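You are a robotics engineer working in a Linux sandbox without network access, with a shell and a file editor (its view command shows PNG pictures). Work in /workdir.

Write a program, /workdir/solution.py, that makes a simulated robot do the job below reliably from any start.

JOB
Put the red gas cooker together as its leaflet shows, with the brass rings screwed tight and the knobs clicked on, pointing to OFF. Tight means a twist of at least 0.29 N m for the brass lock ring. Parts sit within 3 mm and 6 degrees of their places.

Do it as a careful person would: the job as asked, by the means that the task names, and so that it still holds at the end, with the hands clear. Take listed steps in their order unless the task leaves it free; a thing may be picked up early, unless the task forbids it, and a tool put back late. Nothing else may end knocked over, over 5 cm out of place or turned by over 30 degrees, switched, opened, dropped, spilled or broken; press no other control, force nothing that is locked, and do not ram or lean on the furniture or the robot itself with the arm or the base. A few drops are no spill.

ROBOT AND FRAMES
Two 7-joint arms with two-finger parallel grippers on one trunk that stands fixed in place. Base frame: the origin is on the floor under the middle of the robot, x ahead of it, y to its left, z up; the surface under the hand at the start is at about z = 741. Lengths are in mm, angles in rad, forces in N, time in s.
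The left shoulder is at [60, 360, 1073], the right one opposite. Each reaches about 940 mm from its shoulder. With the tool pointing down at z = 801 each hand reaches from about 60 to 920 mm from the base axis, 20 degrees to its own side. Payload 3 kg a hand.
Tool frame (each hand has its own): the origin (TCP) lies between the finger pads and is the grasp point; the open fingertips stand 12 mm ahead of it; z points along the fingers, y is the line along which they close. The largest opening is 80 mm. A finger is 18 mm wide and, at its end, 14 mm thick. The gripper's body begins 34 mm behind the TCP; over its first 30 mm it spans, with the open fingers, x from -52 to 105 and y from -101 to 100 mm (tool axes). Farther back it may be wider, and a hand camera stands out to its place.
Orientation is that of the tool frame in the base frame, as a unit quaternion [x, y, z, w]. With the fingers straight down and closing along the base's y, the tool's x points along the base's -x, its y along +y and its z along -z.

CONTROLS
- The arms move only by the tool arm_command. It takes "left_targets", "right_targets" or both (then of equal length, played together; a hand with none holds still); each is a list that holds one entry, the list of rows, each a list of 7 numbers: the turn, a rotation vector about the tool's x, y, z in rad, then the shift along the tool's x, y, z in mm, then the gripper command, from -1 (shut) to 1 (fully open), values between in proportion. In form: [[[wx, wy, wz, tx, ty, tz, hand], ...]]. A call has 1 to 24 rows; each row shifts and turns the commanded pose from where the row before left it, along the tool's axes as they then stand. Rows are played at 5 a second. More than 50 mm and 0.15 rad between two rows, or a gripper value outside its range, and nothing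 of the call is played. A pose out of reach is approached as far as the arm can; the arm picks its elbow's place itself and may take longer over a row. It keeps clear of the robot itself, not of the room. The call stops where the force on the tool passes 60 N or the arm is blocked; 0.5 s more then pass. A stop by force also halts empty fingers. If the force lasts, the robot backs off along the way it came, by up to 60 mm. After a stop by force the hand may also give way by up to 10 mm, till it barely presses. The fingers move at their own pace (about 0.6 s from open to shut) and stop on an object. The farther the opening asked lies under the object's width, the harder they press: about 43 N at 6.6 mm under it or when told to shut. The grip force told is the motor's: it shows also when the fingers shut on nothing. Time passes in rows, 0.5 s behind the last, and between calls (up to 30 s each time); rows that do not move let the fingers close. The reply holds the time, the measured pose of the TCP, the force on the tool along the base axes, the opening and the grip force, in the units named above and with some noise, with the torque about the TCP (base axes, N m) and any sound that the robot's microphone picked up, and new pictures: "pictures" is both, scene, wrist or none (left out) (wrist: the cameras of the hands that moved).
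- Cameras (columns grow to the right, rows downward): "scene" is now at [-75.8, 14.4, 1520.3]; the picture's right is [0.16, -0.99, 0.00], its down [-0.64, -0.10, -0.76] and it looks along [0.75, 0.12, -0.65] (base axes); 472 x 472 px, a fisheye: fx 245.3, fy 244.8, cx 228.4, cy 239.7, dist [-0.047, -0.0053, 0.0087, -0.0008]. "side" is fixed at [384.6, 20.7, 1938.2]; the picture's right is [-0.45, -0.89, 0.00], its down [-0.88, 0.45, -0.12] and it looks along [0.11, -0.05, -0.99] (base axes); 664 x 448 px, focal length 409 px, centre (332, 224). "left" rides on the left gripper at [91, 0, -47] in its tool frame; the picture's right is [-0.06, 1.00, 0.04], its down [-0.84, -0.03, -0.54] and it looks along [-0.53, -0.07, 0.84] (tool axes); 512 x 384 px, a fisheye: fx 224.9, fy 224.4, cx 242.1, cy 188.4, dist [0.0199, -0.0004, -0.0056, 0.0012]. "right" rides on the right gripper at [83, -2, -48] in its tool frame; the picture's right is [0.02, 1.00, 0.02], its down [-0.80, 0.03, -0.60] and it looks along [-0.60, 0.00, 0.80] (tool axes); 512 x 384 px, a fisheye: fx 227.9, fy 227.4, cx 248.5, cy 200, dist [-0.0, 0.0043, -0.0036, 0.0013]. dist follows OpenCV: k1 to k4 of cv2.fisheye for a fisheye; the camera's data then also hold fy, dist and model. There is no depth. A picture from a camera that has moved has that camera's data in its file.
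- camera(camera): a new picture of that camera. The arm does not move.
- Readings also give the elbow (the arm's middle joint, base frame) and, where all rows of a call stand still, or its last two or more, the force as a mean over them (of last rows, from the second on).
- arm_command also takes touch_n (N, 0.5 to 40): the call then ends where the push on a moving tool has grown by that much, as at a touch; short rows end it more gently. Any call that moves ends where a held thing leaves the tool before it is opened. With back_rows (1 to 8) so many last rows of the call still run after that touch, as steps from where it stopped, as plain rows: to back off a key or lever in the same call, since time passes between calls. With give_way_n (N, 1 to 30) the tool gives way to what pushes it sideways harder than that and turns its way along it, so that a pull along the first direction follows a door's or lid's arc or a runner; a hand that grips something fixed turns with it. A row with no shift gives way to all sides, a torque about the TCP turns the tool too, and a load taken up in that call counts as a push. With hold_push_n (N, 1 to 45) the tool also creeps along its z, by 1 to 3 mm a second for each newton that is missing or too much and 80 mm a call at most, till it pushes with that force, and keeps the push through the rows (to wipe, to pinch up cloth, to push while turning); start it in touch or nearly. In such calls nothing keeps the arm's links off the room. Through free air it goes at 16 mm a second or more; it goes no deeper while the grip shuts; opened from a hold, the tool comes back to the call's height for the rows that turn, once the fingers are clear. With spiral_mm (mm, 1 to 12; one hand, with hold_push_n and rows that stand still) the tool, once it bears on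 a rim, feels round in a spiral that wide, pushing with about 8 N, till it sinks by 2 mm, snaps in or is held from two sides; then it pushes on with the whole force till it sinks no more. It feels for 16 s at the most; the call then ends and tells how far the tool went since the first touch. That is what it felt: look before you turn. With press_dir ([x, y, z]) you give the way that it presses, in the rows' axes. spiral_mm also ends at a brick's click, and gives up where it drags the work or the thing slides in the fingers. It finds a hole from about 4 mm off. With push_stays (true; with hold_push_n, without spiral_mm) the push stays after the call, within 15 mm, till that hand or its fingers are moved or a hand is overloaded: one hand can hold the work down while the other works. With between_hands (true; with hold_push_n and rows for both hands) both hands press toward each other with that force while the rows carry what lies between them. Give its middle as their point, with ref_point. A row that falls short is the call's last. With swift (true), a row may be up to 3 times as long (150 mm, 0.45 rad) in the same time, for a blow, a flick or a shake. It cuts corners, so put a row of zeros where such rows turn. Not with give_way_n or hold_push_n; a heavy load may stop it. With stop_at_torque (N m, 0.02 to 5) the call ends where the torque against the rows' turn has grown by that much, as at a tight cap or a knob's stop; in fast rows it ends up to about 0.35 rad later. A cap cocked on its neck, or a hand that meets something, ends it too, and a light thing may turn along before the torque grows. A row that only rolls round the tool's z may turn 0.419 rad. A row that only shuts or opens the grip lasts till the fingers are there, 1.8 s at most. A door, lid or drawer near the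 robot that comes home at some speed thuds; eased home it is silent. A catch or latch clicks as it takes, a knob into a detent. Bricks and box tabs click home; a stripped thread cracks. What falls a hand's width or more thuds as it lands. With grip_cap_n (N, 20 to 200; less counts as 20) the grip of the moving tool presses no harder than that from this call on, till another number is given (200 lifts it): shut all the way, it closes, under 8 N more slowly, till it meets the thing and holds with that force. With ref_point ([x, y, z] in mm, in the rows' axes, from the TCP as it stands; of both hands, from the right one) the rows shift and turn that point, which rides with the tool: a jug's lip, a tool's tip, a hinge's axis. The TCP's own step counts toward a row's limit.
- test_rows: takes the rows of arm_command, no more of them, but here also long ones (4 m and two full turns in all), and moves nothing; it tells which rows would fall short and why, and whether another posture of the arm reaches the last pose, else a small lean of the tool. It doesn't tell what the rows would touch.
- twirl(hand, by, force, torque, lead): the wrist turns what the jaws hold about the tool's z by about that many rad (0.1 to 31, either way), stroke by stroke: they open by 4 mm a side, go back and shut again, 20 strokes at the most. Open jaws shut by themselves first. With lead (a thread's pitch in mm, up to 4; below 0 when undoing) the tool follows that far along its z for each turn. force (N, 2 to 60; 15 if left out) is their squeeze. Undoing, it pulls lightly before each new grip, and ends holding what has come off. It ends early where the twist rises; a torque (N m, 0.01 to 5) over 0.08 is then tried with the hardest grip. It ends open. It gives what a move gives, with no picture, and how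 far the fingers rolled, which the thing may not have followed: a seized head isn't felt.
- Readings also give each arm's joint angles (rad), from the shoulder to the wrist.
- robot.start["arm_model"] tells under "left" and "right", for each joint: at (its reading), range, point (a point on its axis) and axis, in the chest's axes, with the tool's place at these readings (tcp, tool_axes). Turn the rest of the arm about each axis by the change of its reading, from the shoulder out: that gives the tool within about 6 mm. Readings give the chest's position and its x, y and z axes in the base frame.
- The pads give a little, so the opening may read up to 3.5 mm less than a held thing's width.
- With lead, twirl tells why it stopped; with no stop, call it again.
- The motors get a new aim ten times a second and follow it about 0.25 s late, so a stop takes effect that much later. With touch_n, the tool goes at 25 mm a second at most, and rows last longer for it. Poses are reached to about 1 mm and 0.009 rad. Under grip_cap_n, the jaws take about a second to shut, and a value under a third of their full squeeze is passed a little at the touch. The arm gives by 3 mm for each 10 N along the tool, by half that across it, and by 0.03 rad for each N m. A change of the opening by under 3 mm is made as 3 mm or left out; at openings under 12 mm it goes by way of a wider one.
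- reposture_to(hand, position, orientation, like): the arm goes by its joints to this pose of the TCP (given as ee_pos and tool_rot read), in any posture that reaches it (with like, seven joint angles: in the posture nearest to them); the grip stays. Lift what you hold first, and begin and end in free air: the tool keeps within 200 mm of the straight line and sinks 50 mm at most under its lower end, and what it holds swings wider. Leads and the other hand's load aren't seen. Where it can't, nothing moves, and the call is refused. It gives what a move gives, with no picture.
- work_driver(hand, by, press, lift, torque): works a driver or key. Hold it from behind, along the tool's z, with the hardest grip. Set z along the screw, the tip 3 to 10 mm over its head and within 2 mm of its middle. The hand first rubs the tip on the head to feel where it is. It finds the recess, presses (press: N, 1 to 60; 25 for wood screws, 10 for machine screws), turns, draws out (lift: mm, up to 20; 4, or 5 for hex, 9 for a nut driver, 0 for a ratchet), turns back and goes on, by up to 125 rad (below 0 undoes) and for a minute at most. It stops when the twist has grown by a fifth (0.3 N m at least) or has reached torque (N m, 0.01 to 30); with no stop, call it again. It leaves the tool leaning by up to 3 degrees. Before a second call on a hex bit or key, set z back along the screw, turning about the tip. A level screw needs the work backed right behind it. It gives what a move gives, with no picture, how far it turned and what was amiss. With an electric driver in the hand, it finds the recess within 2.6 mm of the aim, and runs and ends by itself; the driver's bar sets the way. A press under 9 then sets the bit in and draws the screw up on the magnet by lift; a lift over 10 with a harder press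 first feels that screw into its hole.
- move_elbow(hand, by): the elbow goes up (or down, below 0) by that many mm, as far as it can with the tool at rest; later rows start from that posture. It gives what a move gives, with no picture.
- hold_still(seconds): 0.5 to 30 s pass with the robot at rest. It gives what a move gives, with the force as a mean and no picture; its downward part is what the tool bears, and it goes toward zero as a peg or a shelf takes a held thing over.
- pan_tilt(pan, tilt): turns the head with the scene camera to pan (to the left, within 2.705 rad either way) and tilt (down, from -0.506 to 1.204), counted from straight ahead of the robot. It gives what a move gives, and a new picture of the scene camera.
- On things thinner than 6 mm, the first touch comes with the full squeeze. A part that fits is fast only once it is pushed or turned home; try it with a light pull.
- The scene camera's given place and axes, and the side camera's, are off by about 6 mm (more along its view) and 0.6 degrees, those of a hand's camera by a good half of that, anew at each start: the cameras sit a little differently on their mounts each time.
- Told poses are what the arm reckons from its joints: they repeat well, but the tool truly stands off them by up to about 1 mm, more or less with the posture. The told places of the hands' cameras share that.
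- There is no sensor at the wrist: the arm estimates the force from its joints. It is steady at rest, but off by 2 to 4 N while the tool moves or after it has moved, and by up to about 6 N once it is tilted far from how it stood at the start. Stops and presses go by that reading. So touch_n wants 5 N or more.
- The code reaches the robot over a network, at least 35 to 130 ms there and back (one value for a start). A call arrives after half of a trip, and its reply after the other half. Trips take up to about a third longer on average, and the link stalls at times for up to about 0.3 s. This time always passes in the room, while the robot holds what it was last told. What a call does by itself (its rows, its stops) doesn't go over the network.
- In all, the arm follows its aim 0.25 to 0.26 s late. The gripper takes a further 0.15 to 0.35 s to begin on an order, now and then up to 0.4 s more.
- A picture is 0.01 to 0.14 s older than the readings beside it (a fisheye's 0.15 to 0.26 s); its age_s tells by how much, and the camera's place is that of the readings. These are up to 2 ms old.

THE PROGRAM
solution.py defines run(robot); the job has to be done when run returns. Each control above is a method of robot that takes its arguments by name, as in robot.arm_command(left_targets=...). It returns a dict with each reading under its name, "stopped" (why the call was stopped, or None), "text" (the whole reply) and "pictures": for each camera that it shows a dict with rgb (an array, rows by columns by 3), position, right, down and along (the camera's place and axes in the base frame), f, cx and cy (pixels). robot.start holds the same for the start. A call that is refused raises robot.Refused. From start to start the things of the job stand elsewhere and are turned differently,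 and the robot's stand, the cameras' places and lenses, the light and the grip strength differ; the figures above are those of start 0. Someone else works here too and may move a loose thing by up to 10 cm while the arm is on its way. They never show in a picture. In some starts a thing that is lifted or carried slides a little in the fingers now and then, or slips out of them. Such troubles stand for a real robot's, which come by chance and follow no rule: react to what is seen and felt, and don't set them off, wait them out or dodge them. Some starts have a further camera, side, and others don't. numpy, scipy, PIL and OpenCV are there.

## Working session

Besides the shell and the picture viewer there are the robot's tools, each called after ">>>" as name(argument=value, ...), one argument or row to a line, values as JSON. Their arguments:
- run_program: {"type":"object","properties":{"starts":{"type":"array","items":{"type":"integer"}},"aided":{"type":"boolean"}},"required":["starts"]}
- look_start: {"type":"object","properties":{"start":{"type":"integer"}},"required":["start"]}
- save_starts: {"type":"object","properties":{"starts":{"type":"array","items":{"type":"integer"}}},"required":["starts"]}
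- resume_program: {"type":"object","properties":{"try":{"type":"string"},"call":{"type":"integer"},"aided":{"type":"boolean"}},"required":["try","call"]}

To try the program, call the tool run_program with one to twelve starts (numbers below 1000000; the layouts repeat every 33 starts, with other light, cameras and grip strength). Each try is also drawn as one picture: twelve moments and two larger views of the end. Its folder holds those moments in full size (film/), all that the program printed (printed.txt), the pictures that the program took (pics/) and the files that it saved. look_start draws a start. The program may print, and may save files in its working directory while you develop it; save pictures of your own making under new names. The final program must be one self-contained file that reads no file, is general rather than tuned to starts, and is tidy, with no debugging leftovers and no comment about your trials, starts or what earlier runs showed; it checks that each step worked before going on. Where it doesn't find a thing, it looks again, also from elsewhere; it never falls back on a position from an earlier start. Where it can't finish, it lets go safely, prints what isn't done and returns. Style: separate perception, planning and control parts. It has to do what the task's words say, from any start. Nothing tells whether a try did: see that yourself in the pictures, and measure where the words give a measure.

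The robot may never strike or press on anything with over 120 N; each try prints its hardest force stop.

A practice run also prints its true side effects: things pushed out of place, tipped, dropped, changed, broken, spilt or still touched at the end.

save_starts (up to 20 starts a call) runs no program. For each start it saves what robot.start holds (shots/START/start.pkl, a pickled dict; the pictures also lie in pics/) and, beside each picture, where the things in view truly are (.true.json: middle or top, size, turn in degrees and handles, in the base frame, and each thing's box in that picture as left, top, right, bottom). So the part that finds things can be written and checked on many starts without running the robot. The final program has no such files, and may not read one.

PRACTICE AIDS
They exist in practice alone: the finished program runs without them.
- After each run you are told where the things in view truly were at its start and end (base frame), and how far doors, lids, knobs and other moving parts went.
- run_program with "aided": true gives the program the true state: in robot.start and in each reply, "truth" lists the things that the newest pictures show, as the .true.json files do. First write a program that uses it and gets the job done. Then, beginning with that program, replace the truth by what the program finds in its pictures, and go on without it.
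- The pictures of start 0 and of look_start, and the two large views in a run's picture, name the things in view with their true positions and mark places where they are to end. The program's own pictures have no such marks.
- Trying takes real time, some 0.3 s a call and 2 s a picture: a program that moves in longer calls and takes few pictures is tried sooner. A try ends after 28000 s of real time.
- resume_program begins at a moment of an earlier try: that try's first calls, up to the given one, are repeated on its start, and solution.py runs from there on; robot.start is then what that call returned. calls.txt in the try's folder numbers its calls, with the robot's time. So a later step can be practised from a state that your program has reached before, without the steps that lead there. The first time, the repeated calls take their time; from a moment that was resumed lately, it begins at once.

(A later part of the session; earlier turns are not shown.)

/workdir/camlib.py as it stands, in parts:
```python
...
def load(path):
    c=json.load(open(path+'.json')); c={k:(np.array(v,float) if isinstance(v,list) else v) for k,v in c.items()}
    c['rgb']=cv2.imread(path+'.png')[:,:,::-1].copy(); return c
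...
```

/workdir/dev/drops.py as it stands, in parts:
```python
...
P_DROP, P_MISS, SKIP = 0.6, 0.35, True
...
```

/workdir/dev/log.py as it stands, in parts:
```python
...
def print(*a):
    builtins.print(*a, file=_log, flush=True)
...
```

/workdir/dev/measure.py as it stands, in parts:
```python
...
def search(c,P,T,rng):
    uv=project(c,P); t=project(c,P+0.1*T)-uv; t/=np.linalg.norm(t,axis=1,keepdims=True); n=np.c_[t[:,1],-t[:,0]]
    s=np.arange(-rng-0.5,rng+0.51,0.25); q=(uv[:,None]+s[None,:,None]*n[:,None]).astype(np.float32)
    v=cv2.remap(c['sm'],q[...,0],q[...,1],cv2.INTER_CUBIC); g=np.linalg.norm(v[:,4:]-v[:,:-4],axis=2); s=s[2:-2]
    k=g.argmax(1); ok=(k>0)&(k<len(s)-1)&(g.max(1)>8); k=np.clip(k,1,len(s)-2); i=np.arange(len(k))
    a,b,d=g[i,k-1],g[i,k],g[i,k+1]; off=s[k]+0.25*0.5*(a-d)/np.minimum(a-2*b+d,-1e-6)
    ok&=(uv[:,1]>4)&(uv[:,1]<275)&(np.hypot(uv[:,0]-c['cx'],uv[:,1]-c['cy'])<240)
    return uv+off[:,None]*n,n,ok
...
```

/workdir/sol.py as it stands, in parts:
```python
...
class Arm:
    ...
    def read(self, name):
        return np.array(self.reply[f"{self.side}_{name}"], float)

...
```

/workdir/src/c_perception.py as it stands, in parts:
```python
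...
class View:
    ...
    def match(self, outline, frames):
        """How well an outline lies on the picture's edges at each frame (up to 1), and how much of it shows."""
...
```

>>> run_program(
  starts=[45,46,47,48,49,50,52,53,54,55],
  aided=true,
)

```text
start 45: the program ran to its end; ended at 165 s after 121 calls; force stops 0; side effects: cooker bowl1 was dropped, not set down; picture: runs/024_start45/film.png
truly, at the start (base frame, mm): gas cooker middle [782.0, -53.0, 792.0], turned -96.0 degrees; drip bowl middle [599.0, 224.0, 756.0], turned 94.0 degrees; large flame spreader middle [502.0, -197.0, 760.0], turned -125.0 degrees; large burner cover middle [405.0, -194.0, 755.0], turned 73.0 degrees; round pot stand middle [881.0, 284.0, 780.0], turned -1.0 degrees; drip bowl middle [623.0, -345.0, 756.0], turned 99.0 degrees; small flame spreader middle [557.0, -78.0, 760.0], turned 55.0 degrees; small burner cover middle [624.0, -51.0, 755.0], turned -52.0 degrees; round pot stand middle [768.0, -378.0, 780.0], turned -91.0 degrees; brass lock ring middle [604.0, 128.0, 756.0], turned 49.0 degrees; cooker knob middle [454.0, 50.0, 762.0], turned -93.0 degrees; brass lock ring middle [573.0, -170.0, 756.0], turned 91.0 degrees; cooker knob middle [664.0, 342.0, 762.0], turned -24.0 degrees; wooden crank grip middle [568.0, 437.0, 769.0], turned 69.0 degrees; brass dome middle [706.0, 384.0, 757.0], turned 91.0 degrees; nylon spacer middle [671.0, 468.0, 758.0], turned -58.0 degrees
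truly, at the end (base frame, mm): gas cooker middle [782.0, -53.0, 792.0], turned -96.0 degrees; drip bowl middle [599.0, 224.0, 756.0], turned 94.0 degrees; large flame spreader middle [502.0, -197.0, 760.0], turned -125.0 degrees; large burner cover middle [405.0, -194.0, 755.0], turned 73.0 degrees; round pot stand middle [881.0, 284.0, 780.0], turned -1.0 degrees; drip bowl middle [734.0, -271.0, 771.0], turned 70.0 degrees; small flame spreader middle [557.0, -78.0, 760.0], turned 55.0 degrees; small burner cover middle [624.0, -51.0, 755.0], turned -52.0 degrees; round pot stand middle [768.0, -379.0, 780.0], turned -90.0 degrees; brass lock ring middle [604.0, 128.0, 756.0], turned 49.0 degrees; cooker knob middle [454.0, 50.0, 762.0], turned -93.0 degrees; brass lock ring middle [573.0, -170.0, 756.0], turned 91.0 degrees; cooker knob middle [664.0, 342.0, 762.0], turned -24.0 degrees; wooden crank grip middle [568.0, 437.0, 769.0], turned 69.0 degrees; nylon spacer middle [671.0, 468.0, 758.0], turned -58.0 degrees; brass dome middle [706.0, 384.0, 757.0], turned 91.0 degrees
se
TROUBLE the right arm fell short of a pose
TROUBLE the right arm fell short of a pose
TROUBLE the right arm fell short of a pose
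TROUBLE the right arm fell short of a pose
TROUBLE the right arm fell short of a pose
TROUBLE the right arm fell short of a pose
TROUBLE the right arm fell short of a pose
TROUBLE the right arm fell short of a pose
TROUBLE the right arm fell short of a pose
Not done: drip bowl (left), drip bowl (right), lock ring (left), lock ring (right), large flame spreader (left

start 46: the program ran to its end; ended at 1488 s after 763 calls; force stops 0; side effects: none; picture: runs/024_start46/film.png
truly, at the start (base frame, mm): gas cooker middle [759.0, -54.0, 787.0], turned -97.0 degrees; drip bowl middle [723.0, 261.0, 752.0], turned 88.0 degrees; large flame spreader middle [580.0, -395.0, 756.0], turned 138.0 degrees; large burner cover middle [583.0, -153.0, 751.0], turned 25.0 degrees; round pot stand middle [867.0, 269.0, 776.0], turned -96.0 degrees; drip bowl middle [461.0, -261.0, 752.0], turned -169.0 degrees; small flame spreader middle [552.0, -301.0, 756.0], turned -157.0 degrees; small burner cover middle [514.0, -127.0, 751.0], turned -79.0 degrees; round pot stand middle [830.0, -358.0, 776.0], turned 10.0 degrees; brass lock ring middle [484.0, 63.0, 752.0], turned 44.0 degrees; cooker knob middle [449.0, 217.0, 758.0], turned 60.0 degrees; brass lock ring middle [521.0, 175.0, 752.0], turned 96.0 degrees; cooker knob middle [587.0, 190.0, 758.0], turned -132.0 degrees
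truly, at the end (base frame, mm): gas cooker middle [758.0, -57.0, 787.0], turned -98.0 degrees; drip bowl middle [765.0, 187.0, 752.0], turned 54.0 degrees; large flame spreader middle [748.0, -47.0, 810.0], turned -81.0 degrees; large burner cover middle [791.0, 36.0, 834.0], turned 77.0 degrees; round pot stand middle [869.0, 271.0, 776.0], turned -96.0 degrees; drip bowl middle [767.0, -135.0, 806.0], turned -155.0 degrees; small flame spreader middle [766.0, -135.0, 830.0], turned -10.0 degrees; small burner cover middle [570.0, -137.0, 751.0], turned 174.0 degrees; round pot stand middle [830.0, -358.0, 776.0], turned 10.0 degrees; brass lock ring middle [767.0, -135.0, 809.0], turned -130.0 degrees; cooker knob middle [449.0, 217.0, 758.0], turned 60.0 degrees; brass lock ring middle [790.0, 36.0, 809.0], turned 153.0 degrees; cooker knob middle [587.0, 190.0, 758.0], turned -132.0 degrees; wooden crank grip middle [624.0, 517.0, 764.0], turned 92.0 degrees; nylon spacer middle [630.0, 574.0, 754.0], turned -63.0 degrees; brass dome middle [678.0, 511.0, 754.0], turned 57.0 degrees
he small burner cover stopped 7 mm over its seat
TROUBLE the small burner cover stopped 7 mm over its seat
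TROUBLE the small burner cover stopped 7 mm over its seat
TROUBLE the small burner cover stopped 12 mm over its seat
TROUBLE the small burner cover stopped 10 mm over its seat
TROUBLE the small burner cover stopped 6 mm over its seat
TROUBLE the small burner cover stopped 7 mm over its seat
Not done: small burner cover (right), knob (left), knob (right), pot stand (left), pot stand (right)

start 47: the program ran to its end; ended at 1543 s after 820 calls; force stops 0; side effects: cooker lock0 was dropped, not set down; picture: runs/024_start47/film.png
truly, at the start (base frame, mm): gas cooker middle [748.0, -16.0, 789.0], turned -88.0 degrees; drip bowl middle [560.0, 329.0, 752.0], turned 99.0 degrees; large flame spreader middle [503.0, 87.0, 757.0], turned 162.0 degrees; large burner cover middle [551.0, -215.0, 751.0], turned 13.0 degrees; round pot stand middle [795.0, 307.0, 778.0], turned -103.0 degrees; drip bowl middle [549.0, -347.0, 752.0], turned -95.0 degrees; small flame spreader middle [446.0, -30.0, 757.0], turned 118.0 degrees; small burner cover middle [583.0, 33.0, 751.0], turned 95.0 degrees; round pot stand middle [754.0, -318.0, 778.0], turned -106.0 degrees; brass lock ring middle [532.0, -91.0, 752.0], turned -120.0 degrees; cooker knob middle [543.0, 199.0, 759.0], turned 84.0 degrees; brass lock ring middle [468.0, -176.0, 752.0], turned -50.0 degrees; cooker knob middle [620.0, 235.0, 759.0], turned -53.0 degrees; brass dome middle [625.0, 444.0, 754.0], turned 83.0 degrees; wooden crank grip middle [514.0, 515.0, 766.0], turned 97.0 degrees; thumb nut middle [699.0, 468.0, 753.0], turned 95.0 degrees
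truly, at the end (base frame, mm): gas cooker middle [748.0, -13.0, 789.0], turned -89.0 degrees; drip bowl middle [771.0, -96.0, 810.0], turned -4.0 degrees; large flame spreader middle [766.0, 90.0, 837.0], turned 10.0 degrees; large burner cover middle [663.0, -54.0, 815.0], turned 102.0 degrees; round pot stand middle [796.0, 307.0, 778.0], turned -103.0 degrees; drip bowl middle [771.0, -96.0, 815.0], turned -4.0 degrees; small flame spreader middle [770.0, -97.0, 837.0], turned -100.0 degrees; small burner cover middle [704.0, -15.0, 809.0], turned 80.0 degrees; round pot stand middle [754.0, -318.0, 778.0], turned -106.0 degrees; brass lock ring middle [698.0, 35.0, 816.0], turned -110.0 degrees; cooker knob middle [543.0, 199.0, 759.0], turned 83.0 degrees; brass lock ring middle [771.0, -96.0, 818.0], turned -79.0 degrees; cooker knob middle [701.0, 275.0, 758.0], turned -9.0 degrees; wooden crank grip middle [514.0, 515.0, 766.0], turned 97.0 degrees; brass dome middle [625.0, 444.0, 754.0], turned 83.0 degrees; nylon spacer middle [614.0, 573.0, 755.0], turned -121.0 degrees
 it was
TROUBLE dropped knob
TROUBLE dropped knob
TROUBLE the cooker is not where it was
TROUBLE the cooker is not where it was
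TROUBLE the cooker is not where it was
TROUBLE the cooker is not where it was
TROUBLE the cooker is not where it was
TROUBLE the cooker is not where it was
TROUBLE the cooker is not where it was
TROUBLE the cooker is not where it was
TROUBLE the cooker is not where it was
TROUBLE the cooker is not where it was
Not done: knob (right), pot stand (left), pot stand (right)

start 48: the program ran to its end; ended at 1285 s after 709 calls; force stops 0; side effects: cooker crown large was dropped, not set down; picture: runs/024_start48/film.png
truly, at the start (base frame, mm): gas cooker middle [765.0, 67.0, 791.0], turned -86.0 degrees; drip bowl middle [406.0, 309.0, 752.0], turned -102.0 degrees; large flame spreader middle [605.0, 171.0, 757.0], turned -35.0 degrees; large burner cover middle [507.0, 62.0, 751.0], turned 101.0 degrees; round pot stand middle [830.0, 382.0, 779.0], turned -77.0 degrees; drip bowl middle [611.0, -253.0, 752.0], turned 102.0 degrees; small flame spreader middle [579.0, 252.0, 757.0], turned 57.0 degrees; small burner cover middle [569.0, -89.0, 751.0], turned -91.0 degrees; round pot stand middle [829.0, -267.0, 779.0], turned 171.0 degrees; brass lock ring middle [609.0, 23.0, 752.0], turned -8.0 degrees; cooker knob middle [645.0, 388.0, 759.0], turned -137.0 degrees; brass lock ring middle [445.0, -92.0, 752.0], turned -164.0 degrees; cooker knob middle [482.0, -163.0, 759.0], turned -172.0 degrees; wooden crank grip middle [494.0, 533.0, 766.0], turned 116.0 degrees
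truly, at the end (base frame, mm): gas cooker middle [769.0, 66.0, 791.0], turned -85.0 degrees; drip bowl middle [798.0, -17.0, 812.0], turned 175.0 degrees; large flame spreader middle [702.0, 172.0, 817.0], turned -36.0 degrees; large burner cover middle [783.0, 177.0, 843.0], turned -35.0 degrees; round pot stand middle [781.0, 175.0, 840.0], turned -85.0 degrees; drip bowl middle [645.0, -145.0, 783.0], turned 172.0 degrees; small flame spreader middle [797.0, -18.0, 840.0], turned 51.0 degrees; small burner cover middle [796.0, -19.0, 852.0], turned -88.0 degrees; round pot stand middle [797.0, -17.0, 839.0], turned -175.0 degrees; brass lock ring middle [888.0, 211.0, 752.0], turned -127.0 degrees; cooker knob middle [692.0, 27.0, 823.0], turned -85.0 degrees; brass lock ring middle [797.0, -18.0, 816.0], turned 61.0 degrees; cooker knob middle [399.0, 309.0, 759.0], turned 161.0 degrees; wooden crank grip middle [494.0, 533.0, 766.0], turned 116.0 degrees; thumb nut middle [657.0, 554.0, 753.0], turned 91.0 degrees; mill crank middle [731.0, 562.0, 757.0], turned -78.0 degrees
TROUBLE dropped drip bowl
TROUBLE dropped drip bowl
TROUBLE the drip bowl does not show in the hand
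TROUBLE a part slipped out of the left hand
TROUBLE dropped lock ring
TROUBLE dropped lock ring
TROUBLE dropped large flame spreader
TROUBLE dropped knob
TROUBLE dropped knob
TROUBLE dropped pot stand
TROUBLE dropped pot stand
The cooker is put together.

start 49: the program ran to its end; ended at 1108 s after 643 calls; force stops 0; side effects: none; picture: runs/024_start49/film.png
truly, at the start (base frame, mm): gas cooker middle [752.0, -55.0, 789.0], turned -90.0 degrees; drip bowl middle [622.0, 299.0, 751.0], turned -75.0 degrees; large flame spreader middle [422.0, -120.0, 756.0], turned -2.0 degrees; large burner cover middle [587.0, -13.0, 750.0], turned 86.0 degrees; round pot stand middle [840.0, 278.0, 777.0], turned -168.0 degrees; drip bowl middle [562.0, -382.0, 751.0], turned 97.0 degrees; small flame spreader middle [499.0, -11.0, 756.0], turned -98.0 degrees; small burner cover middle [561.0, -98.0, 750.0], turned 101.0 degrees; round pot stand middle [781.0, -380.0, 777.0], turned -86.0 degrees; brass lock ring middle [431.0, -264.0, 751.0], turned -5.0 degrees; cooker knob middle [416.0, 32.0, 758.0], turned 49.0 degrees; brass lock ring middle [561.0, -275.0, 751.0], turned 5.0 degrees; cooker knob middle [593.0, 98.0, 758.0], turned 170.0 degrees; brass dome middle [614.0, 400.0, 752.0], turned 62.0 degrees; thumb nut middle [688.0, 403.0, 751.0], turned 52.0 degrees; wooden crank grip middle [531.0, 418.0, 763.0], turned 86.0 degrees
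truly, at the end (base frame, mm): gas cooker middle [751.0, -52.0, 789.0], turned -90.0 degrees; drip bowl middle [731.0, -18.0, 816.0], turned 161.0 degrees; large flame spreader middle [763.0, 103.0, 815.0], turned 28.0 degrees; large burner cover middle [684.0, 76.0, 809.0], turned 88.0 degrees; round pot stand middle [840.0, 278.0, 777.0], turned -168.0 degrees; drip bowl middle [773.0, -137.0, 810.0], turned -103.0 degrees; small flame spreader middle [773.0, -137.0, 837.0], turned 40.0 degrees; small burner cover middle [773.0, -138.0, 849.0], turned 101.0 degrees; round pot stand middle [781.0, -380.0, 777.0], turned -86.0 degrees; brass lock ring middle [772.0, -136.0, 813.0], turned -152.0 degrees; cooker knob middle [416.0, 32.0, 758.0], turned 49.0 degrees; brass lock ring middle [605.0, -317.0, 768.0], turned -7.0 degrees; cooker knob middle [593.0, 98.0, 758.0], turned 170.0 degrees; wooden crank grip middle [531.0, 418.0, 763.0], turned 86.0 degrees; nylon spacer middle [631.0, 548.0, 753.0], turned -65.0 degrees; thumb nut middle [688.0, 403.0, 751.0], turned 52.0 degrees
LE the fingers met something over the knob
TROUBLE the fingers met something over the knob
TROUBLE the fingers met something over the knob
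TROUBLE the fingers met something over the knob
TROUBLE the fingers met something over the knob
TROUBLE the fingers met something over the knob
TROUBLE the fingers met something over the knob
TROUBLE the fingers met something over the knob
TROUBLE the fingers met something over the knob
Not done: knob (left), knob (right), pot stand (left), pot stand (right)

start 50: the program ran to its end; ended at 2143 s after 1209 calls; force stops 0; side effects: none; picture: runs/024_start50/film.png
truly, at the start (base frame, mm): gas cooker middle [758.0, -154.0, 789.0], turned -96.0 degrees; drip bowl middle [707.0, 197.0, 752.0], turned 109.0 degrees; large flame spreader middle [380.0, -90.0, 757.0], turned 106.0 degrees; large burner cover middle [546.0, 80.0, 751.0], turned -3.0 degrees; round pot stand middle [885.0, 185.0, 777.0], turned -107.0 degrees; drip bowl middle [528.0, -442.0, 752.0], turned -82.0 degrees; small flame spreader middle [533.0, -94.0, 757.0], turned 165.0 degrees; small burner cover middle [624.0, -83.0, 751.0], turned 83.0 degrees; round pot stand middle [723.0, -474.0, 777.0], turned 122.0 degrees; brass lock ring middle [563.0, -34.0, 752.0], turned -41.0 degrees; cooker knob middle [480.0, 14.0, 759.0], turned -31.0 degrees; brass lock ring middle [487.0, -201.0, 752.0], turned -151.0 degrees; cooker knob middle [556.0, -286.0, 759.0], turned 58.0 degrees; brass dome middle [615.0, 342.0, 754.0], turned 136.0 degrees
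truly, at the end (base frame, mm): 
 out of the left hand
TROUBLE a part slipped out of the left hand
TROUBLE the cooker is not where it was
TROUBLE the cooker is not where it was
TROUBLE the pot stand stopped 4 mm over its seat
TROUBLE the cooker is not where it was
TROUBLE the cooker is not where it was
TROUBLE the cooker is not where it was
TROUBLE the cooker is not where it was
TROUBLE the cooker is not where it was
TROUBLE the cooker is not where it was
TROUBLE a part slipped out of the right hand
Not done: pot stand (right)

start 52: the program ran to its end; ended at 1400 s after 752 calls; force stops 0; side effects: cooker crown small was dropped, not set down; picture: runs/024_start52/film.png
truly, at the start (base frame, mm): gas cooker middle [808.0, 120.0, 776.0], turned -85.0 degrees; drip bowl middle [728.0, 502.0, 741.0], turned 66.0 degrees; large flame spreader middle [460.0, -10.0, 745.0], turned 156.0 degrees; large burner cover middle [597.0, 153.0, 740.0], turned -28.0 degrees; round pot stand middle [933.0, 426.0, 765.0], turned 29.0 degrees; drip bowl middle [706.0, -168.0, 741.0], turned 98.0 degrees; small flame spreader middle [661.0, 140.0, 745.0], turned -95.0 degrees; small burner cover middle [495.0, 283.0, 740.0], turned -66.0 degrees; round pot stand middle [860.0, -210.0, 765.0], turned -95.0 degrees; brass lock ring middle [591.0, 321.0, 741.0], turned -63.0 degrees; cooker knob middle [564.0, 28.0, 747.0], turned 13.0 degrees; brass lock ring middle [537.0, -118.0, 741.0], turned -151.0 degrees; cooker knob middle [479.0, 86.0, 747.0], turned 137.0 degrees; wooden crank grip middle [506.0, 583.0, 755.0], turned 87.0 degrees; brass dome middle [581.0, 559.0, 743.0], turned 125.0 degrees
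truly, at the end (base frame, mm): gas cooker middle [810.0, 120.0, 776.0], turned -85.0 degrees; drip bowl middle [835.0, 46.0, 795.0], turned 6.0 degrees; large flame spreader middle [552.0, 123.0, 745.0], turned -163.0 degrees; large burner cover middle [597.0, 153.0, 740.0], turned -27.0 degrees; round pot stand middle [933.0, 426.0, 765.0], turned 29.0 degrees; drip bowl middle [821.0, 217.0, 795.0], turned 156.0 degrees; small flame spreader middle [800.0, 66.0, 810.0], turned -114.0 degrees; small burner cover middle [495.0, 283.0, 740.0], turned -66.0 degrees; round pot stand middle [860.0, -210.0, 765.0], turned -95.0 degrees; brass lock ring middle [835.0, 46.0, 798.0], turned 157.0 degrees; cooker knob middle [564.0, 28.0, 747.0], turned 13.0 degrees; brass lock ring middle [821.0, 217.0, 798.0], turned 73.0 degrees; cooker knob middle [479.0, 86.0, 747.0], turned 137.0 degrees; wooden crank grip middle [506.0, 583.0, 755.0], turned 87.0 degrees; brass dome middle [581.0, 559.0, 743.0], turned 125.0 degrees; nylon spacer middle [559.0, 684.0, 744.0], turned -108.0 degrees
ped 12 mm over its seat
TROUBLE the large flame spreader stopped 12 mm over its seat
TROUBLE the large flame spreader stopped 12 mm over its seat
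TROUBLE the large flame spreader stopped 12 mm over its seat
TROUBLE the large flame spreader stopped 13 mm over its seat
TROUBLE the large flame spreader stopped 13 mm over its seat
TROUBLE the large flame spreader stopped 13 mm over its seat
Not done: large flame spreader (left), large burner cover (left), small burner cover (right), knob (left), kno

start 53: the program ran to its end; ended at 1085 s after 541 calls; force stops 1, the hardest at 260 N; side effects: cooker knob1 was dropped, not set down; picture: runs/024_start53/film.png
truly, at the start (base frame, mm): gas cooker middle [775.0, 20.0, 787.0], turned -91.0 degrees; drip bowl middle [501.0, 383.0, 753.0], turned -170.0 degrees; large flame spreader middle [610.0, 10.0, 757.0], turned -178.0 degrees; large burner cover middle [580.0, 230.0, 752.0], turned 150.0 degrees; round pot stand middle [845.0, 338.0, 776.0], turned 23.0 degrees; drip bowl middle [547.0, -259.0, 753.0], turned 79.0 degrees; small flame spreader middle [585.0, -79.0, 757.0], turned 175.0 degrees; small burner cover middle [539.0, -21.0, 752.0], turned 12.0 degrees; round pot stand middle [751.0, -255.0, 776.0], turned -178.0 degrees; brass lock ring middle [437.0, 7.0, 753.0], turned 14.0 degrees; cooker knob middle [609.0, 79.0, 759.0], turned -120.0 degrees; brass lock ring middle [430.0, 81.0, 753.0], turned 66.0 degrees; cooker knob middle [724.0, 313.0, 759.0], turned -161.0 degrees; brass dome middle [658.0, 449.0, 755.0], turned 60.0 degrees; wooden crank grip middle [583.0, 564.0, 766.0], turned 123.0 degrees; nylon spacer middle [656.0, 557.0, 756.0], turned -132.0 degrees
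truly, at the end (base frame, mm): gas cooker middle [775.0, 20.0, 787.0], turned -91.0 degrees; drip bowl middle [794.0, -59.0, 809.0], turned -101.0 degrees; large flame spreader middle [795.0, 117.0, 831.0], turned -180.0 degrees; large burner cover middle [795.0, 117.0, 843.0], turned 10.0 degrees; round pot stand middle [845.0, 338.0, 776.0], turned 23.0 degrees; drip bowl middle [755.0, 10.0, 841.0], turned -164.0 degrees; small flame spreader middle [794.0, -58.0, 831.0], turned -177.0 degrees; small burner cover middle [751.0, -57.0, 821.0], turned 85.0 degrees; round pot stand middle [751.0, -255.0, 776.0], turned -178.0 degrees; brass lock ring middle [709.0, -45.0, 807.0], turned 42.0 degrees; cooker knob middle [609.0, 79.0, 759.0], turned -120.0 degrees; brass lock ring middle [793.0, -58.0, 813.0], turned -176.0 degrees; cooker knob middle [718.0, 236.0, 759.0], turned -140.0 degrees; wooden crank grip middle [583.0, 564.0, 766.0], turned 123.0 degrees; brass dome middle [658.0, 449.0, 755.0], turned 60.0 degrees; nylon spacer middle [656.0, 557.0, 756.0], turned -132.0 degrees
e the knob
TROUBLE no hand can take the knob
TROUBLE no hand can take the knob
TROUBLE no hand can take the knob
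TROUBLE no hand can take the knob
TROUBLE no hand can take the knob
TROUBLE no hand can take the knob
TROUBLE no hand can take the knob
TROUBLE no hand can take the knob
TROUBLE no hand can take the knob
TROUBLE the right arm was stopped: stopped in row 19 (right hand): the force on the tool passed its limit at 2Not done: knob (left), knob (right), pot stand (left), pot stand (right)

start 54: the program ran to its end; ended at 1332 s after 742 calls; force stops 0; side effects: none; picture: runs/024_start54/film.png
truly, at the start (base frame, mm): gas cooker middle [792.0, -33.0, 789.0], turned -91.0 degrees; drip bowl middle [585.0, 351.0, 750.0], turned -74.0 degrees; large flame spreader middle [619.0, -162.0, 755.0], turned 142.0 degrees; large burner cover middle [741.0, 285.0, 749.0], turned 95.0 degrees; round pot stand middle [897.0, 304.0, 776.0], turned -79.0 degrees; drip bowl middle [676.0, -321.0, 750.0], turned 67.0 degrees; small flame spreader middle [570.0, 1.0, 755.0], turned -18.0 degrees; small burner cover middle [399.0, 98.0, 749.0], turned -15.0 degrees; round pot stand middle [844.0, -338.0, 776.0], turned -84.0 degrees; brass lock ring middle [646.0, 19.0, 750.0], turned -113.0 degrees; cooker knob middle [641.0, -85.0, 757.0], turned 162.0 degrees; brass lock ring middle [525.0, -64.0, 750.0], turned -45.0 degrees; cooker knob middle [597.0, 104.0, 757.0], turned 108.0 degrees; wooden crank grip middle [545.0, 502.0, 761.0], turned 108.0 degrees; brass dome middle [696.0, 436.0, 751.0], turned 45.0 degrees; thumb nut middle [733.0, 478.0, 750.0], turned 102.0 degrees
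truly, at the end (base frame, mm): gas cooker middle [783.0, -29.0, 789.0], turned -86.0 degrees; drip bowl middle [798.0, 78.0, 810.0], turned 160.0 degrees; large flame spreader middle [769.0, 62.0, 834.0], turned 137.0 degrees; large burner cover middle [827.0, 80.0, 830.0], turned -16.0 degrees; round pot stand middle [897.0, 304.0, 776.0], turned -79.0 degrees; drip bowl middle [809.0, -113.0, 810.0], turned 106.0 degrees; small flame spreader middle [810.0, -113.0, 837.0], turned 6.0 degrees; small burner cover middle [400.0, 98.0, 749.0], turned -14.0 degrees; round pot stand middle [844.0, -338.0, 776.0], turned -84.0 degrees; brass lock ring middle [798.0, 79.0, 813.0], turned -18.0 degrees; cooker knob middle [657.0, -91.0, 757.0], turned 162.0 degrees; brass lock ring middle [769.0, -103.0, 821.0], turned 39.0 degrees; cooker knob middle [597.0, 104.0, 757.0], turned 108.0 degrees; wooden crank grip middle [545.0, 502.0, 761.0], turned 108.0 degrees; nylon spacer middle [659.0, 589.0, 752.0], turned -142.0 degrees; brass dome middle [696.0, 436.0, 751.0], turned 45.0 degrees
ft hand
TROUBLE the large burner cover stopped 13 mm over its seat
TROUBLE the large burner cover stopped 13 mm over its seat
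TROUBLE the large burner cover stopped 12 mm over its seat
TROUBLE the large burner cover stopped 13 mm over its seat
TROUBLE the large burner cover stopped 12 mm over its seat
TROUBLE the large burner cover does not show on its seat
TROUBLE the cooker is not where it was
Not done: small burner cover (right), knob (left), knob (right), pot stand (left), pot stand (right)

start 55: the program ran to its end; ended at 1066 s after 631 calls; force stops 0; side effects: cooker lock1 was dropped, not set down; picture: runs/024_start55/film.png
truly, at the start (base frame, mm): gas cooker middle [796.0, 71.0, 782.0], turned -96.0 degrees; drip bowl middle [607.0, 370.0, 748.0], turned -83.0 degrees; large flame spreader middle [507.0, 233.0, 752.0], turned 82.0 degrees; large burner cover middle [599.0, -67.0, 747.0], turned 147.0 degrees; round pot stand middle [846.0, 366.0, 772.0], turned -111.0 degrees; drip bowl middle [569.0, -229.0, 748.0], turned 6.0 degrees; small flame spreader middle [448.0, 132.0, 752.0], turned 19.0 degrees; small burner cover middle [606.0, 44.0, 747.0], turned 93.0 degrees; round pot stand middle [764.0, -254.0, 772.0], turned -28.0 degrees; brass lock ring middle [622.0, 115.0, 748.0], turned -64.0 degrees; cooker knob middle [549.0, 96.0, 754.0], turned -110.0 degrees; brass lock ring middle [566.0, 210.0, 748.0], turned 173.0 degrees; cooker knob middle [434.0, 60.0, 754.0], turned -145.0 degrees; brass dome middle [707.0, 502.0, 750.0], turned 98.0 degrees; wooden crank grip middle [661.0, 568.0, 761.0], turned 127.0 degrees; thumb nut middle [775.0, 509.0, 749.0], turned 113.0 degrees
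truly, at the end (base frame, mm): 
arge burner cover stopped 12 mm over its seat
TROUBLE the large burner cover stopped 13 mm over its seat
TROUBLE the large burner cover stopped 13 mm over its seat
TROUBLE the large burner cover stopped 11 mm over its seat
TROUBLE the large burner cover stopped 13 mm over its seat
TROUBLE the large burner cover stopped 14 mm over its seat
TROUBLE the large burner cover stopped 14 mm over its seat
Not done: large burner cover (left), knob (left), knob (right), pot stand (left), pot stand (right)
```

```bash
cd /workdir; grep -n -B14 "passed its limit" runs/024_start53/log.txt | grep -v -i "trouble" | cut -c1-260 | head -5; grep -E "^   [0-9]" runs/024_start53/log.txt | tail -9 | cut -c1-330; echo; grep -n -m1 -B9 -A6 "TROUBLE the right arm fell" runs/024_start45/log.txt | grep -v shot | cut -c1-330
```

```text
634-   1054.0 r to [761.8 -380.4 1530.6 -179.7 0.1 -0.2] e [-5.6 0.5 -277.5 -0.1 -0.7 0.1] F [0.9 0.0 -2.2] Tz -0.24 w 79.8/80  q[-0.1 0.8 0.1 0.4 -0.1 1.9 -0.0] 
635-   1054.8 r to [761.8 -380.4 1530.6 -179.7 0.1 -0.2] e [-5.6 0.5 -277.5 -0.1 -0.7 0.1] F [0.9 0.1 -2.3] Tz -0.24 w 79.8/80 {'grip_cap_n': 200}  
636-   1055.5 r to [761.8 -380.4 1580.6 -179.7 0.1 -0.2] e [-6.6 0.3 -325.8 -0.0 -0.6 0.1] F [2.8 -0.7 -2.1] Tz -0.18 w 79.8/80   
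639-   1066.7 r to [761.8 -380.4 1580.6 -179.7 0.1 -0.2] e [-6.7 0.2 -325.7 -0.0 -0.6 0.1] F [2.1 -0.2 -1.4] Tz -0.15 w 79.8/80  q[-0.1 0.8 0.1 0.4 -0.1 1.9 -0.0] 
640-   1067.4 r to [761.8 -380.4 1580.6 -179.7 0.1 -0.2] e [-6.7 0.2 -325.7 -0.1 -0.6 0.1] F [2.2 -0.2 -1.3] Tz -0.15 w 79.8/80 {'grip_cap_n': 200}  
   1054.8 r to [761.8 -380.4 1530.6 -179.7 0.1 -0.2] e [-5.6 0.5 -277.5 -0.1 -0.7 0.1] F [0.9 0.1 -2.3] Tz -0.24 w 79.8/80 {'grip_cap_n': 200}  
   1055.5 r to [761.8 -380.4 1580.6 -179.7 0.1 -0.2] e [-6.6 0.3 -325.8 -0.0 -0.6 0.1] F [2.8 -0.7 -2.1] Tz -0.18 w 79.8/80   
   1066.7 r to [761.8 -380.4 1580.6 -179.7 0.1 -0.2] e [-6.7 0.2 -325.7 -0.0 -0.6 0.1] F [2.1 -0.2 -1.4] Tz -0.15 w 79.8/80  q[-0.1 0.8 0.1 0.4 -0.1 1.9 -0.0] 
   1067.4 r to [761.8 -380.4 1580.6 -179.7 0.1 -0.2] e [-6.7 0.2 -325.7 -0.1 -0.6 0.1] F [2.2 -0.2 -1.3] Tz -0.15 w 79.8/80 {'grip_cap_n': 200}  
   1068.2 r to [761.8 -380.4 1630.6 -179.7 0.1 -0.2] e [-7.0 0.3 -374.4 -0.0 -0.7 0.1] F [0.6 -1.2 -2.7] Tz -0.18 w 79.8/80   
   1079.2 r to [761.8 -380.4 1630.6 -179.7 0.1 -0.2] e [-7.0 0.1 -374.2 -0.0 -0.7 0.1] F [0.6 -1.3 -2.7] Tz -0.17 w 79.8/80  q[-0.1 0.8 0.1 0.4 -0.1 1.9 -0.0] 
   1080.0 r to [761.8 -380.4 1630.6 -179.7 0.1 -0.2] e [-7.0 0.1 -374.2 -0.0 -0.7 0.1] F [0.6 -1.2 -2.7] Tz -0.17 w 79.8/80 {'grip_cap_n': 200}  
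   1080.8 r to [761.8 -380.4 1680.6 -179.7 0.1 -0.2] e [-8.2 1.2 -422.4 -0.0 -0.7 0.2] F [2.1 -0.4 -3.5] Tz -0.13 w 79.8/80   
   1085.4 r to [430.0 -480.0 1060.0 -180.0 0.0 0.0] e [41.2 11.5 -348.5 -0.0 -0.8 -0.2] F [1.1 0.4 -2.5] Tz -0.13 w 79.8/80  q[-0.3 0.6 0.0 2.5 0.1 0.0 -0.3] stopped in row 19 (right hand): the force on the tool passed its limit at 260 N (the readings are from after the stop); the commanded pose is now the measured o

50-   104.4 r to [732.7 -128.2 914.5 -96.3 -0.1 40.0] e [-0.5 0.9 -0.6 0.2 -0.1 -0.0] F [0.3 -0.3 -0.8] Tz -0.21 w 0.0/0 {'grip_cap_n': 200}  
51-DROP drip bowl [732.7 -128.2 914.5 -96.3 -0.1 40.0]
52-TROUBLE dropped drip bowl
53-Trouble: dropped drip bowl.
54-   105.2 r to [732.7 -128.2 914.5 -96.3 -0.1 40.0] e [-0.5 0.9 -0.7 0.2 -0.1 -0.0] F [0.3 -0.2 -0.8] Tz -0.21 w 0.0/0  q[0.5 0.8 0.1 1.3 2.2 -0.6 -3.4] 
55-   106.3 r to [732.7 -128.2 914.5 -96.3 -0.1 40.0] e [-0.5 0.9 -0.7 0.2 -0.1 -0.0] F [0.2 -0.3 -0.8] Tz -0.21 w 12.0/12 {'grip_cap_n': 200}  
56-   108.1 r to [732.7 -128.2 964.5 -96.3 -0.1 40.0] e [-2.2 -0.6 -16.5 0.2 -0.1 0.6] F [0.3 0.4 -1.6] Tz -0.08 w 12.0/12   
57-   109.0 r to [430.0 -480.0 1060.0 -180.0 0.0 0.0] e [286.6 336.3 -108.9 80.7 -0.9 39.2] F [-0.2 -1.3 -0.2] Tz 0.09 w 12.0/12  q[0.6 0.7 -0.2 1.3 2.6 -0.6 -3.6] 
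58-   109.9 r to [430.0 -480.0 1060.0 -180.0 0.0 0.0] e [272.8 319.8 -105.1 77.7 -1.2 38.1] F [0.0 -0.8 -1.1] Tz -0.05 w 12.0/12  q[0.6 0.7 -0.2 1.4 2.7 -0.6 -3.7] 
59:TROUBLE the right arm fell short of a pose
60-Trouble: the right arm fell short of a pose.
61-   110.7 r to [702.8 -160.2 954.9 -102.3 -1.2 38.1] e [0.1 0.0 0.3 0.0 0.0 0.0] F [0.0 -0.8 -1.2] Tz -0.03 w 12.0/12  q[0.6 0.7 -0.2 1.4 2.7 -0.6 -3.7] 
62-   111.5 r to [702.8 -160.2 954.9 -102.3 -1.2 38.1] e [0.1 0.0 0.2 0.0 0.0 0.0] F [0.0 -0.7 -1.3] Tz -0.03 w 12.0/12 {'grip_cap_n': 200}  
63-   112.6 r to [702.8 -160.2 1004.9 -102.3 -1.2 38.1] e [-2.1 -0.6 -36.6 0.1 -0.2 0.5] F [0.0 0.6 -1.5] Tz -0.24 w 12.0/12   
64-   113.6 r to [430.0 -480.0 1060.0 -180.0 0.0 0.0] e [257.4 303.9 -90.7 74.3 -2.0 37.6] F [-0.3 -0.6 -1.4] Tz 0.01 w 12.0/12  q[0.7 0.6 -0.3 1.5 2.7 -0.6 -3.6] 
65-   114.3 r to [430.0 -480.0 1060.0 -180.0 0.0 0.0] e [250.6 296.1 -89.3 72.8 -1.9 37.1] F [-1.2 -0.2 0.3] Tz 0.0 w 12.0/12  q[0.7 0.6 -0.3 1.5 2.7 -0.6 -3.6] 
```

```bash
cd /workdir && sed -n 37,50p runs/024_start45/log.txt | cut -c1-220 | grep -v "{'"; tail -5 runs/024_start45/log.txt | cut -c1-200; python - <<'E'
import re,glob,numpy as np
for f in sorted(glob.glob('/workdir/runs/02[134]_*/log.txt')):
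    w=[]; short=0
    for l in open(f):
        m=re.match(r'\s+[\d.]+ (\w) to \[([^]]*)\] e \[([^]]*)\].* q\[([^]]*)\]',l)
        if m:
            q=np.array(m.group(4).split(),float); w.append((abs(q[4]),m.group(1),m.group(2),m.group(4)))
            short+=np.abs(np.array(m.group(3).split(),float)).max()>16
    print(f.split('/')[-2],short,max(w)[1:])
E
python -c "
import pickle; d=pickle.load(open('/workdir/shots/1/start.pkl','rb')); m=d['arm_model']['right']; print([j['range'] for j in m['joints']] if 'joints' in m else m)" | cut -c1-600; ls *.py
```

```text
   79.7 l to [430.0 480.0 1060.0 180.0 0.0 0.0] e [0.9 1.2 -2.4 -0.1 -0.0 0.2] F [1.7 -2.0 -1.4] Tz -0.19 w 80.0/80  q[-0.6 -0.5 0.2 2.6 0.1 1.0 -0.4] 
PICK drip bowl right [583.5 -390.9 766.5 -40.0 0.0 40.0] [732.8 -127.7 822.1 -96.2 0.0 40.0] 1.91 t 79.7
   85.7 r to [586.6 -387.3 822.3 -40.0 -0.0 14.0] e [0.7 0.3 0.8 -0.2 -0.2 0.1] F [-0.8 -0.3 0.0] Tz -0.21 w 50.1/50  q[-0.1 0.4 0.0 2.4 0.6 0.3 -3.0] 
   shot 15
  PART drip bowl True [0.92] [0.2 -0.2 0.7 0.0 0.0 0.0] 0.0 TRUE d[0.4 -0.1 -0.5] yaw 189.0 tilt 0
   87.7 r to [586.8 -387.5 784.5 -40.0 -0.0 14.0] e [-0.3 0.1 0.0 0.3 0.1 -0.3] F [-2.0 0.1 -0.7] Tz -0.06 w 17.0/17   
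   93.6 r to [585.2 -389.4 769.5 -40.0 -0.0 26.0] e [0.8 -0.0 0.1 -0.2 0.1 0.6] F [-0.2 -0.4 1.0] Tz -0.15 w 4.2/0   
   95.3 r to [584.0 -390.8 786.4 -40.0 -0.0 36.0] e [0.2 0.4 0.1 -0.3 0.1 0.4] F [-0.3 -0.1 -1.6] Tz -0.21 w 3.0/0   
   97.9 r to [584.0 -390.8 816.4 -40.0 -0.0 36.0] e [-0.0 -0.1 -0.5 -0.3 0.1 0.3] F [-0.3 0.2 -0.2] Tz -0.23 w 2.7/0   
   103.2 r to [732.7 -128.2 914.5 -96.3 -0.1 40.0] e [-0.5 0.9 -0.7 0.2 -0.1 -0.0] F [0.2 -0.3 -0.8] Tz -0.21 w 32.8/32   
   163.5 r to [566.5 -314.8 1084.3 -130.1 -9.8 31.7] e [-1.2 -0.5 -44.2 -0.1 -0.6 -0.1] F [-0.7 -1.3 -1.8] Tz 0.08 w 12.0/12   
   164.4 r to [430.0 -480.0 1060.0 -180.0 0.0 0.0] e [132.0 160.4 -21.4 49.1 -10.5 31.6] F [-1.3 -0.8 -0.3] Tz 0.02 w 12.0/12  q[1.2 0.2 -1.0 2.0 2.8 -0.6 -3.5] 
   165.2 r to [430.0 -480.0 1060.0 -180.0 0.0 0.0] e [129.4 157.2 -22.7 48.5 -11.0 31.3] F [-0.7 -1.5 -1.3] Tz 0.02 w 12.0/12  q[1.2 0.2 -1.1 2.0 2.8 -0.6 -3.5] 
TROUBLE the right arm fell short of a pose
Not done: drip bowl (left), drip bowl (right), lock ring (left), lock ring (right), large flame spreader (left), small flame spreader (right), large burner cover (left), small burner cover (right), kn
021_start35 0 ('r', '739.1 -92.9 815.7 -89.6 1.1 38.5', '0.1 0.8 0.3 1.7 -1.6 0.4 0.1')
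021_start36 0 ('l', '716.3 181.2 810.7 107.4 0.4 -39.2', '0.3 0.7 -0.0 1.8 -1.6 0.3 0.4')
021_start37 0 ('r', '709.7 -145.2 822.7 -91.1 0.3 39.8', '0.1 0.7 0.2 1.8 -1.8 0.3 0.4')
021_start39 0 ('l', '686.7 127.4 810.6 97.1 0.1 -39.1', '0.9 0.8 -0.7 1.9 -1.3 -0.1 0.4')
021_start40 0 ('r', '777.0 -283.4 819.4 -96.3 -0.3 40.2', '-0.1 0.8 0.1 1.7 -1.7 0.1 0.2')
021_start51 0 ('r', '781.0 -157.1 826.2 -95.7 0.3 42.7', '0.3 0.8 -0.1 1.6 -1.5 0.2 0.2')
023_start35 0 ('r', '737.5 -93.1 819.1 -89.5 -0.2 39.4', '0.5 0.8 -0.3 1.7 -1.3 0.1 0.1')
023_start36 0 ('r', '738.9 20.1 811.8 -82.7 -0.3 39.4', '0.2 1.0 0.4 1.5 -1.5 0.4 -0.0')
023_start37 0 ('l', '712.8 -124.4 824.1 67.6 0.1 -40.2', '0.1 1.1 0.7 1.3 -1.6 0.5 -0.3')
023_start40 0 ('r', '736.0 -235.3 932.0 -4.5 30.0 0.0', '-0.2 0.5 0.4 2.0 -0.9 0.3 -2.2')
023_start51 0 ('l', '635.0 -89.3 818.7 -10.0 38.0 0.0', '0.4 0.8 0.3 1.7 -1.5 0.4 -1.4')
024_start45 28 ('r', '612.6 -260.6 1011.5 -120.9 -6.3 33.8', '0.9 0.4 -0.7 1.8 2.9 -0.6 -3.6')
024_start46 0 ('r', '566.7 -132.8 817.7 -20.0 22.0 0.0', '-0.5 0.8 1.0 2.2 -1.6 0.8 -1.2')
024_start47 0 ('l', '532.2 -90.6 818.3 -20.0 22.0 0.0', '-0.0 0.9 0.9 1.9 -1.5 0.7 -1.8')
024_start48 0 ('r', '729.6 -21.4 828.6 -85.1 0.3 39.0', '-0.0 0.9 0.6 1.6 -1.7 0.5 0.0')
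024_start49 0 ('r', '711.8 -142.1 827.5 -90.6 -0.8 39.9', '0.5 0.7 -0.4 1.8 -1.7 -0.0 0.6')
024_start50 1 ('r', '708.8 -231.9 906.1 -95.8 0.0 40.2', '-0.1 0.5 0.3 2.0 -1.7 0.2 0.2')
024_start52 0 ('l', '833.7 45.9 854.2 30.0 30.0 0.0', '0.1 1.3 0.8 0.9 -1.4 1.1 -1.6')
024_start53 9 ('l', '735.9 -46.0 859.5 80.3 0.1 -40.2', '-0.0 1.0 0.8 1.5 -1.7 0.6 -0.1')
024_start54 0 ('l', '752.5 75.0 826.5 89.2 0.2 -39.3', '0.0 0.9 0.4 1.6 -1.6 0.4 0.1')
024_start55 0 ('r', '605.0 44.2 813.6 10.0 22.0 0.0', '-0.0 0.9 0.7 1.8 -1.3 0.6 -1.8')
{'at': [-0.17401, -0.16476, -0.00087, 2.30191, 0.00017, 1.00479, -0.17488], 'range': [[-2.86234, 2.86234], [-1.72788, 1.72788], [-2.86234, 2.86234], [0.10472, 3.03687], [-2.86234, 2.86234], [-0.57596, 3.12414], [-3.64774, 2.07694]], 'point': [[60.0, -360.0, 0.0], [60.0, -360.0, 0.0], [8.9, -351.0, 311.7], [89.1, -365.2, 325.3], [451.8, -429.3, 188.9], [451.8, -429.3, 188.9], [538.4, -444.5, 81.8]], 'axis': [[0.0, 0.0, 1.0], [0.1731, 0.9849, 0.0], [-0.1616, 0.0284, 0.9865], [0.174, 0.9847, 0.0002], [0.831, -0.1468, -0.5365], [0.1741, 0.9847, 0.0004], [-0.0003, 0.0004, -1.0]], 'slides': [False, 
camlib.py
show.py
sol.py
solution.py
summ.py
```

```bash
cd /workdir && python - <<'E'
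import re,glob,numpy as np
for f in sorted(glob.glob('/workdir/runs/024_*/log.txt')):
    L=open(f).read().splitlines(); out=[]
    idx=[i for i,l in enumerate(L) if l.startswith('PICK')]+[len(L)]
    for a,b in zip(idx,idx[1:]):
        seg=L[a:b]; s=seg[0][5:seg[0].index('[')].split(); t=s[0][0].upper()*(s[0] in('large','small'))+s[-2][:5]
        for i,l in enumerate(seg):
            ez=lambda l: re.search(r' e \[([^]]*)\]',l).group(1).split()
            if 'OFFSET' in l: t+=' off'
            if 'spiral_mm' in l: t+=f" sp({ez(seg[i-1])[2]}>{','.join(ez(l)[:3])})"
            if l.startswith('DROP'): t+=' DROP'
            elif l.startswith('SKIP'): t+=' SKIP'
            elif l.startswith('TROUBLE') and 'dropped' not in l: t+=' !'+re.sub(r'.*(stopped \d+|slipped|cooker|not where|met|not show \w+|short|no hand|missed|click|tight|found).*',r'\1',l[8:])
            if l.strip().startswith('SEAT') and 'False' not in l:
                x=np.array(re.findall(r'\[([^]]*)\]',l)[1].split(),float); t+=' ok' if np.abs(x).max()<2 else f' seat{x.round(0)}'
        out.append(t[:110])
    print(f.split('/')[-2],'; '.join(out)[:900])
E
grep -h -m2 spiral_mm runs/024_start4[67]/log.txt | cut -c100-400
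```

```text
024_start45 bowl DROP !short !short !short !short !short !short !short !short !short !short !short !short !short !short
024_start46 bowl DROP SKIP; bowl off sp(29.6>-3.7,1.0,-25.5) ok; ring off sp(26.5>-2.0,-1.0,-17.7) ok; ring ok; Lsprea DROP SKIP; Ssprea DROP; Ssprea ok; Lcover DROP; Scover DROP; Lcover seat[ 2.  0. -0. -0. -0. -0.]; Scover sp(7.5>0.4,-1.2,-0.2) !stopped 5; Scover off sp(5.5>2.3,0.5,5.3) !stopped 3; Scover !slipped; Scover sp(8.5>1.8,0.5,-0.3) !stopped 6; Scover off sp(9.3>1.7,0.1,-0.2) !stopped 7; Scover sp(9.0>-0.6,2.7,-0.2) !stopped 7; Scover off sp(8.4>1.2,1.4,0.2) !stopped 7; Scover off !stopped 12; Scover off !stopped 10; Scover off sp(8.5>-1.0,3.3,0.0) !stopped 6; Scover sp(8.6>1.5,1.1,0.2) !stopped 7
024_start47 bowl DROP SKIP; bowl DROP; bowl sp(13.8>-1.4,3.1,-3.5) seat[ 3.  2.  1.  1. -1.  0.]; ring off seat[-3. -1.  0. -0.  0.  0.]; ring DROP SKIP; Ssprea off sp(6.4>-0.8,-0.9,-5.1) ok; Lsprea DROP; Lsprea off sp(9.0>-0.8,0.7,-6.3) ok; Lcover DROP SKIP; Scover DROP SKIP; knob !not where; knob DROP; knob DROP SKIP; knob !not where; knob !not where; knob !not where; knob !not where; knob !not where; knob !not where; knob !not where; knob !not where; knob !not where; knob !not where
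024_start48 bowl DROP; bowl DROP SKIP; bowl !not show in; bowl !slipped; bowl off sp(31.4>-0.3,-0.3,-29.3) ok; ring DROP SKIP; ring DROP; ring ok; Ssprea ok; Lsprea DROP SKIP; Scover sp(7.8>-1.7,0.5,-3.4) seat[-2. -0. -0. -0. -0.  0.]; Lcover seat[ 3.  2. -0. -0. -0. -0.]; knob DROP SKIP; knob DROP; knob ok; stand DROP; stand DROP; stand ok; stand ok
024_start49 bowl DROP; bowl !slipped; bowl DROP SKIP; bowl off sp(30.7>-0.7,-0.4,-27.8) ok; ring DROP SKIP; ring DROP; ring ok; Ssprea DROP; Ssprea ok; Lsprea DROP; Lsprea ok; Lcover !slipped; Lcover DROP; Lcover DROP SKIP; Scover off sp(7.5>-4.0,0.9,-5.6) seat[ 1. -2.  0. -0.  0.  0.]; knob !met; knob !met; knob !met; knob !met; knob !met; knob !met; knob !met; knob !met; knob !met; knob !met; knob !met; knob !met; knob !met; knob !met
024_start50 bowl DROP SKIP; bowl DROP SKIP; ring ok; ring !not where; ring !not where; ring !slipped; ring off sp(29.1>0.1,-1.5,-20.5) !short ok; Ssprea DROP; Ssprea ok; Lsprea !not where; Lsprea DROP; Lsprea !not where; Lsprea !not where; Lsprea !not where; Lsprea !not where; Lsprea !not where; Lsprea ok; Scover ok; Lcover ok; knob DROP SKIP; knob DROP SKIP; stand DROP; stand !slipped; stand !slipped; stand off ok; stand !not where; stand !not where; stand sp(10.5>-5.3,-2.5,-4.1) !stopped 4; stand !not where; stand !not where; stand !not where; stand !not where; stand !not where; stand !not where; stand !slipped
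024_start52 bowl ok; bowl ok; ring DROP; ring !slipped; ring DROP; ring ok; ring ok; Ssprea DROP SKIP; Lsprea DROP; Lsprea sp(13.8>1.2,1.4,-0.1) !stopped 12; Lsprea sp(14.0>1.9,1.5,0.0) !stopped 12; Lsprea !stopped 12; Lsprea !stopped 12; Lsprea off sp(13.8>-0.3,2.6,0.0) !stopped 12; Lsprea !stopped 12; Lsprea !stopped 12; Lsprea !stopped 12; Lsprea off !stopped 13; Lsprea off !stopped 13; Lsprea off !stopped 13
024_start53 bowl DROP SKIP; bowl DROP; bowl !not where; bowl !not show in; bowl off sp(29.5>-2.1,0.2,-24.4) seat[-1.  1. 11. 10.  8. -0.]; ring DROP; ring DROP SKIP; ring off ok; Lsprea off ok; Ssprea ok; Scover DROP; Scover !met; Scover DROP SKIP; Lcover off seat[-2. -0. -0.  0. -0. -0.]; knob DROP !no hand !no hand !no hand !no hand !no hand !no hand !no hand !no hand !no hand !no hand !no hand !
024_start54 bowl ok; bowl ok; ring off sp(23.3>-3.6,1.9,-7.6) ok; ring DROP; ring DROP SKIP; Lsprea DROP SKIP; Ssprea !slipped; Ssprea DROP; Ssprea !met; Ssprea !not where; Ssprea ok; Lcover !stopped 13; Lcover !stopped 13; Lcover !stopped 13; Lcover !stopped 13; Lcover DROP; Lcover !slipped; Lcover off !stopped 13; Lcover !stopped 13; Lcover off !stopped 12; Lcover !stopped 13; Lcover off !stopped 12; Lcover sp(10.9>8.6,0.3,-27.9) !not show on SKIP; Scover !not where
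024_start55 bowl off ok; bowl DROP; bowl DROP SKIP; ring !missed; ring !not where; ring DROP SKIP; ring DROP SKIP; Lsprea DROP; Ssprea off sp(6.9>-1.2,-0.7,-5.6) ok; Lsprea DROP SKIP; Scover ok; Lcover DROP; Lcover off !short; Lcover DROP; Lcover !stopped 11; Lcover !stopped 13; Lcover !stopped 12; Lcover !stopped 12; Lcover !stopped 13; Lcover !stopped 13; Lcover off !stopped 11; Lcover off !stopped 13; Lcover !stopped 14; Lcover !stopped 14
] Tz -0.26 w 3.0/0 {'hold_push_n': 8, 'spiral_mm': 3.5, 'press_dir': [0.0018758236725742172, -0.6433855217609539, 0.7655400392363122]}  stopped in row 2 (left hand): it sank and bears again, or is held from two sides; the commanded pose is now the measured one
 Tz 0.0 w 41.0/0 {'hold_push_n': 8, 'spiral_mm': 3.5, 'press_dir': [-0.3623464239469572, 0.0006204082286139605, 0.9320432844811887]}  
Tz -0.2 w 3.0/0 {'hold_push_n': 8, 'spiral_mm': 3.5, 'press_dir': [-0.013487315858004723, 0.6234750956052129, 0.7817268688429592]}  
0.06 w 43.3/0 {'hold_push_n': 8, 'spiral_mm': 3.5, 'press_dir': [-0.36132841800801324, -0.0026163505909786305, 0.9324349462828018]}  
```

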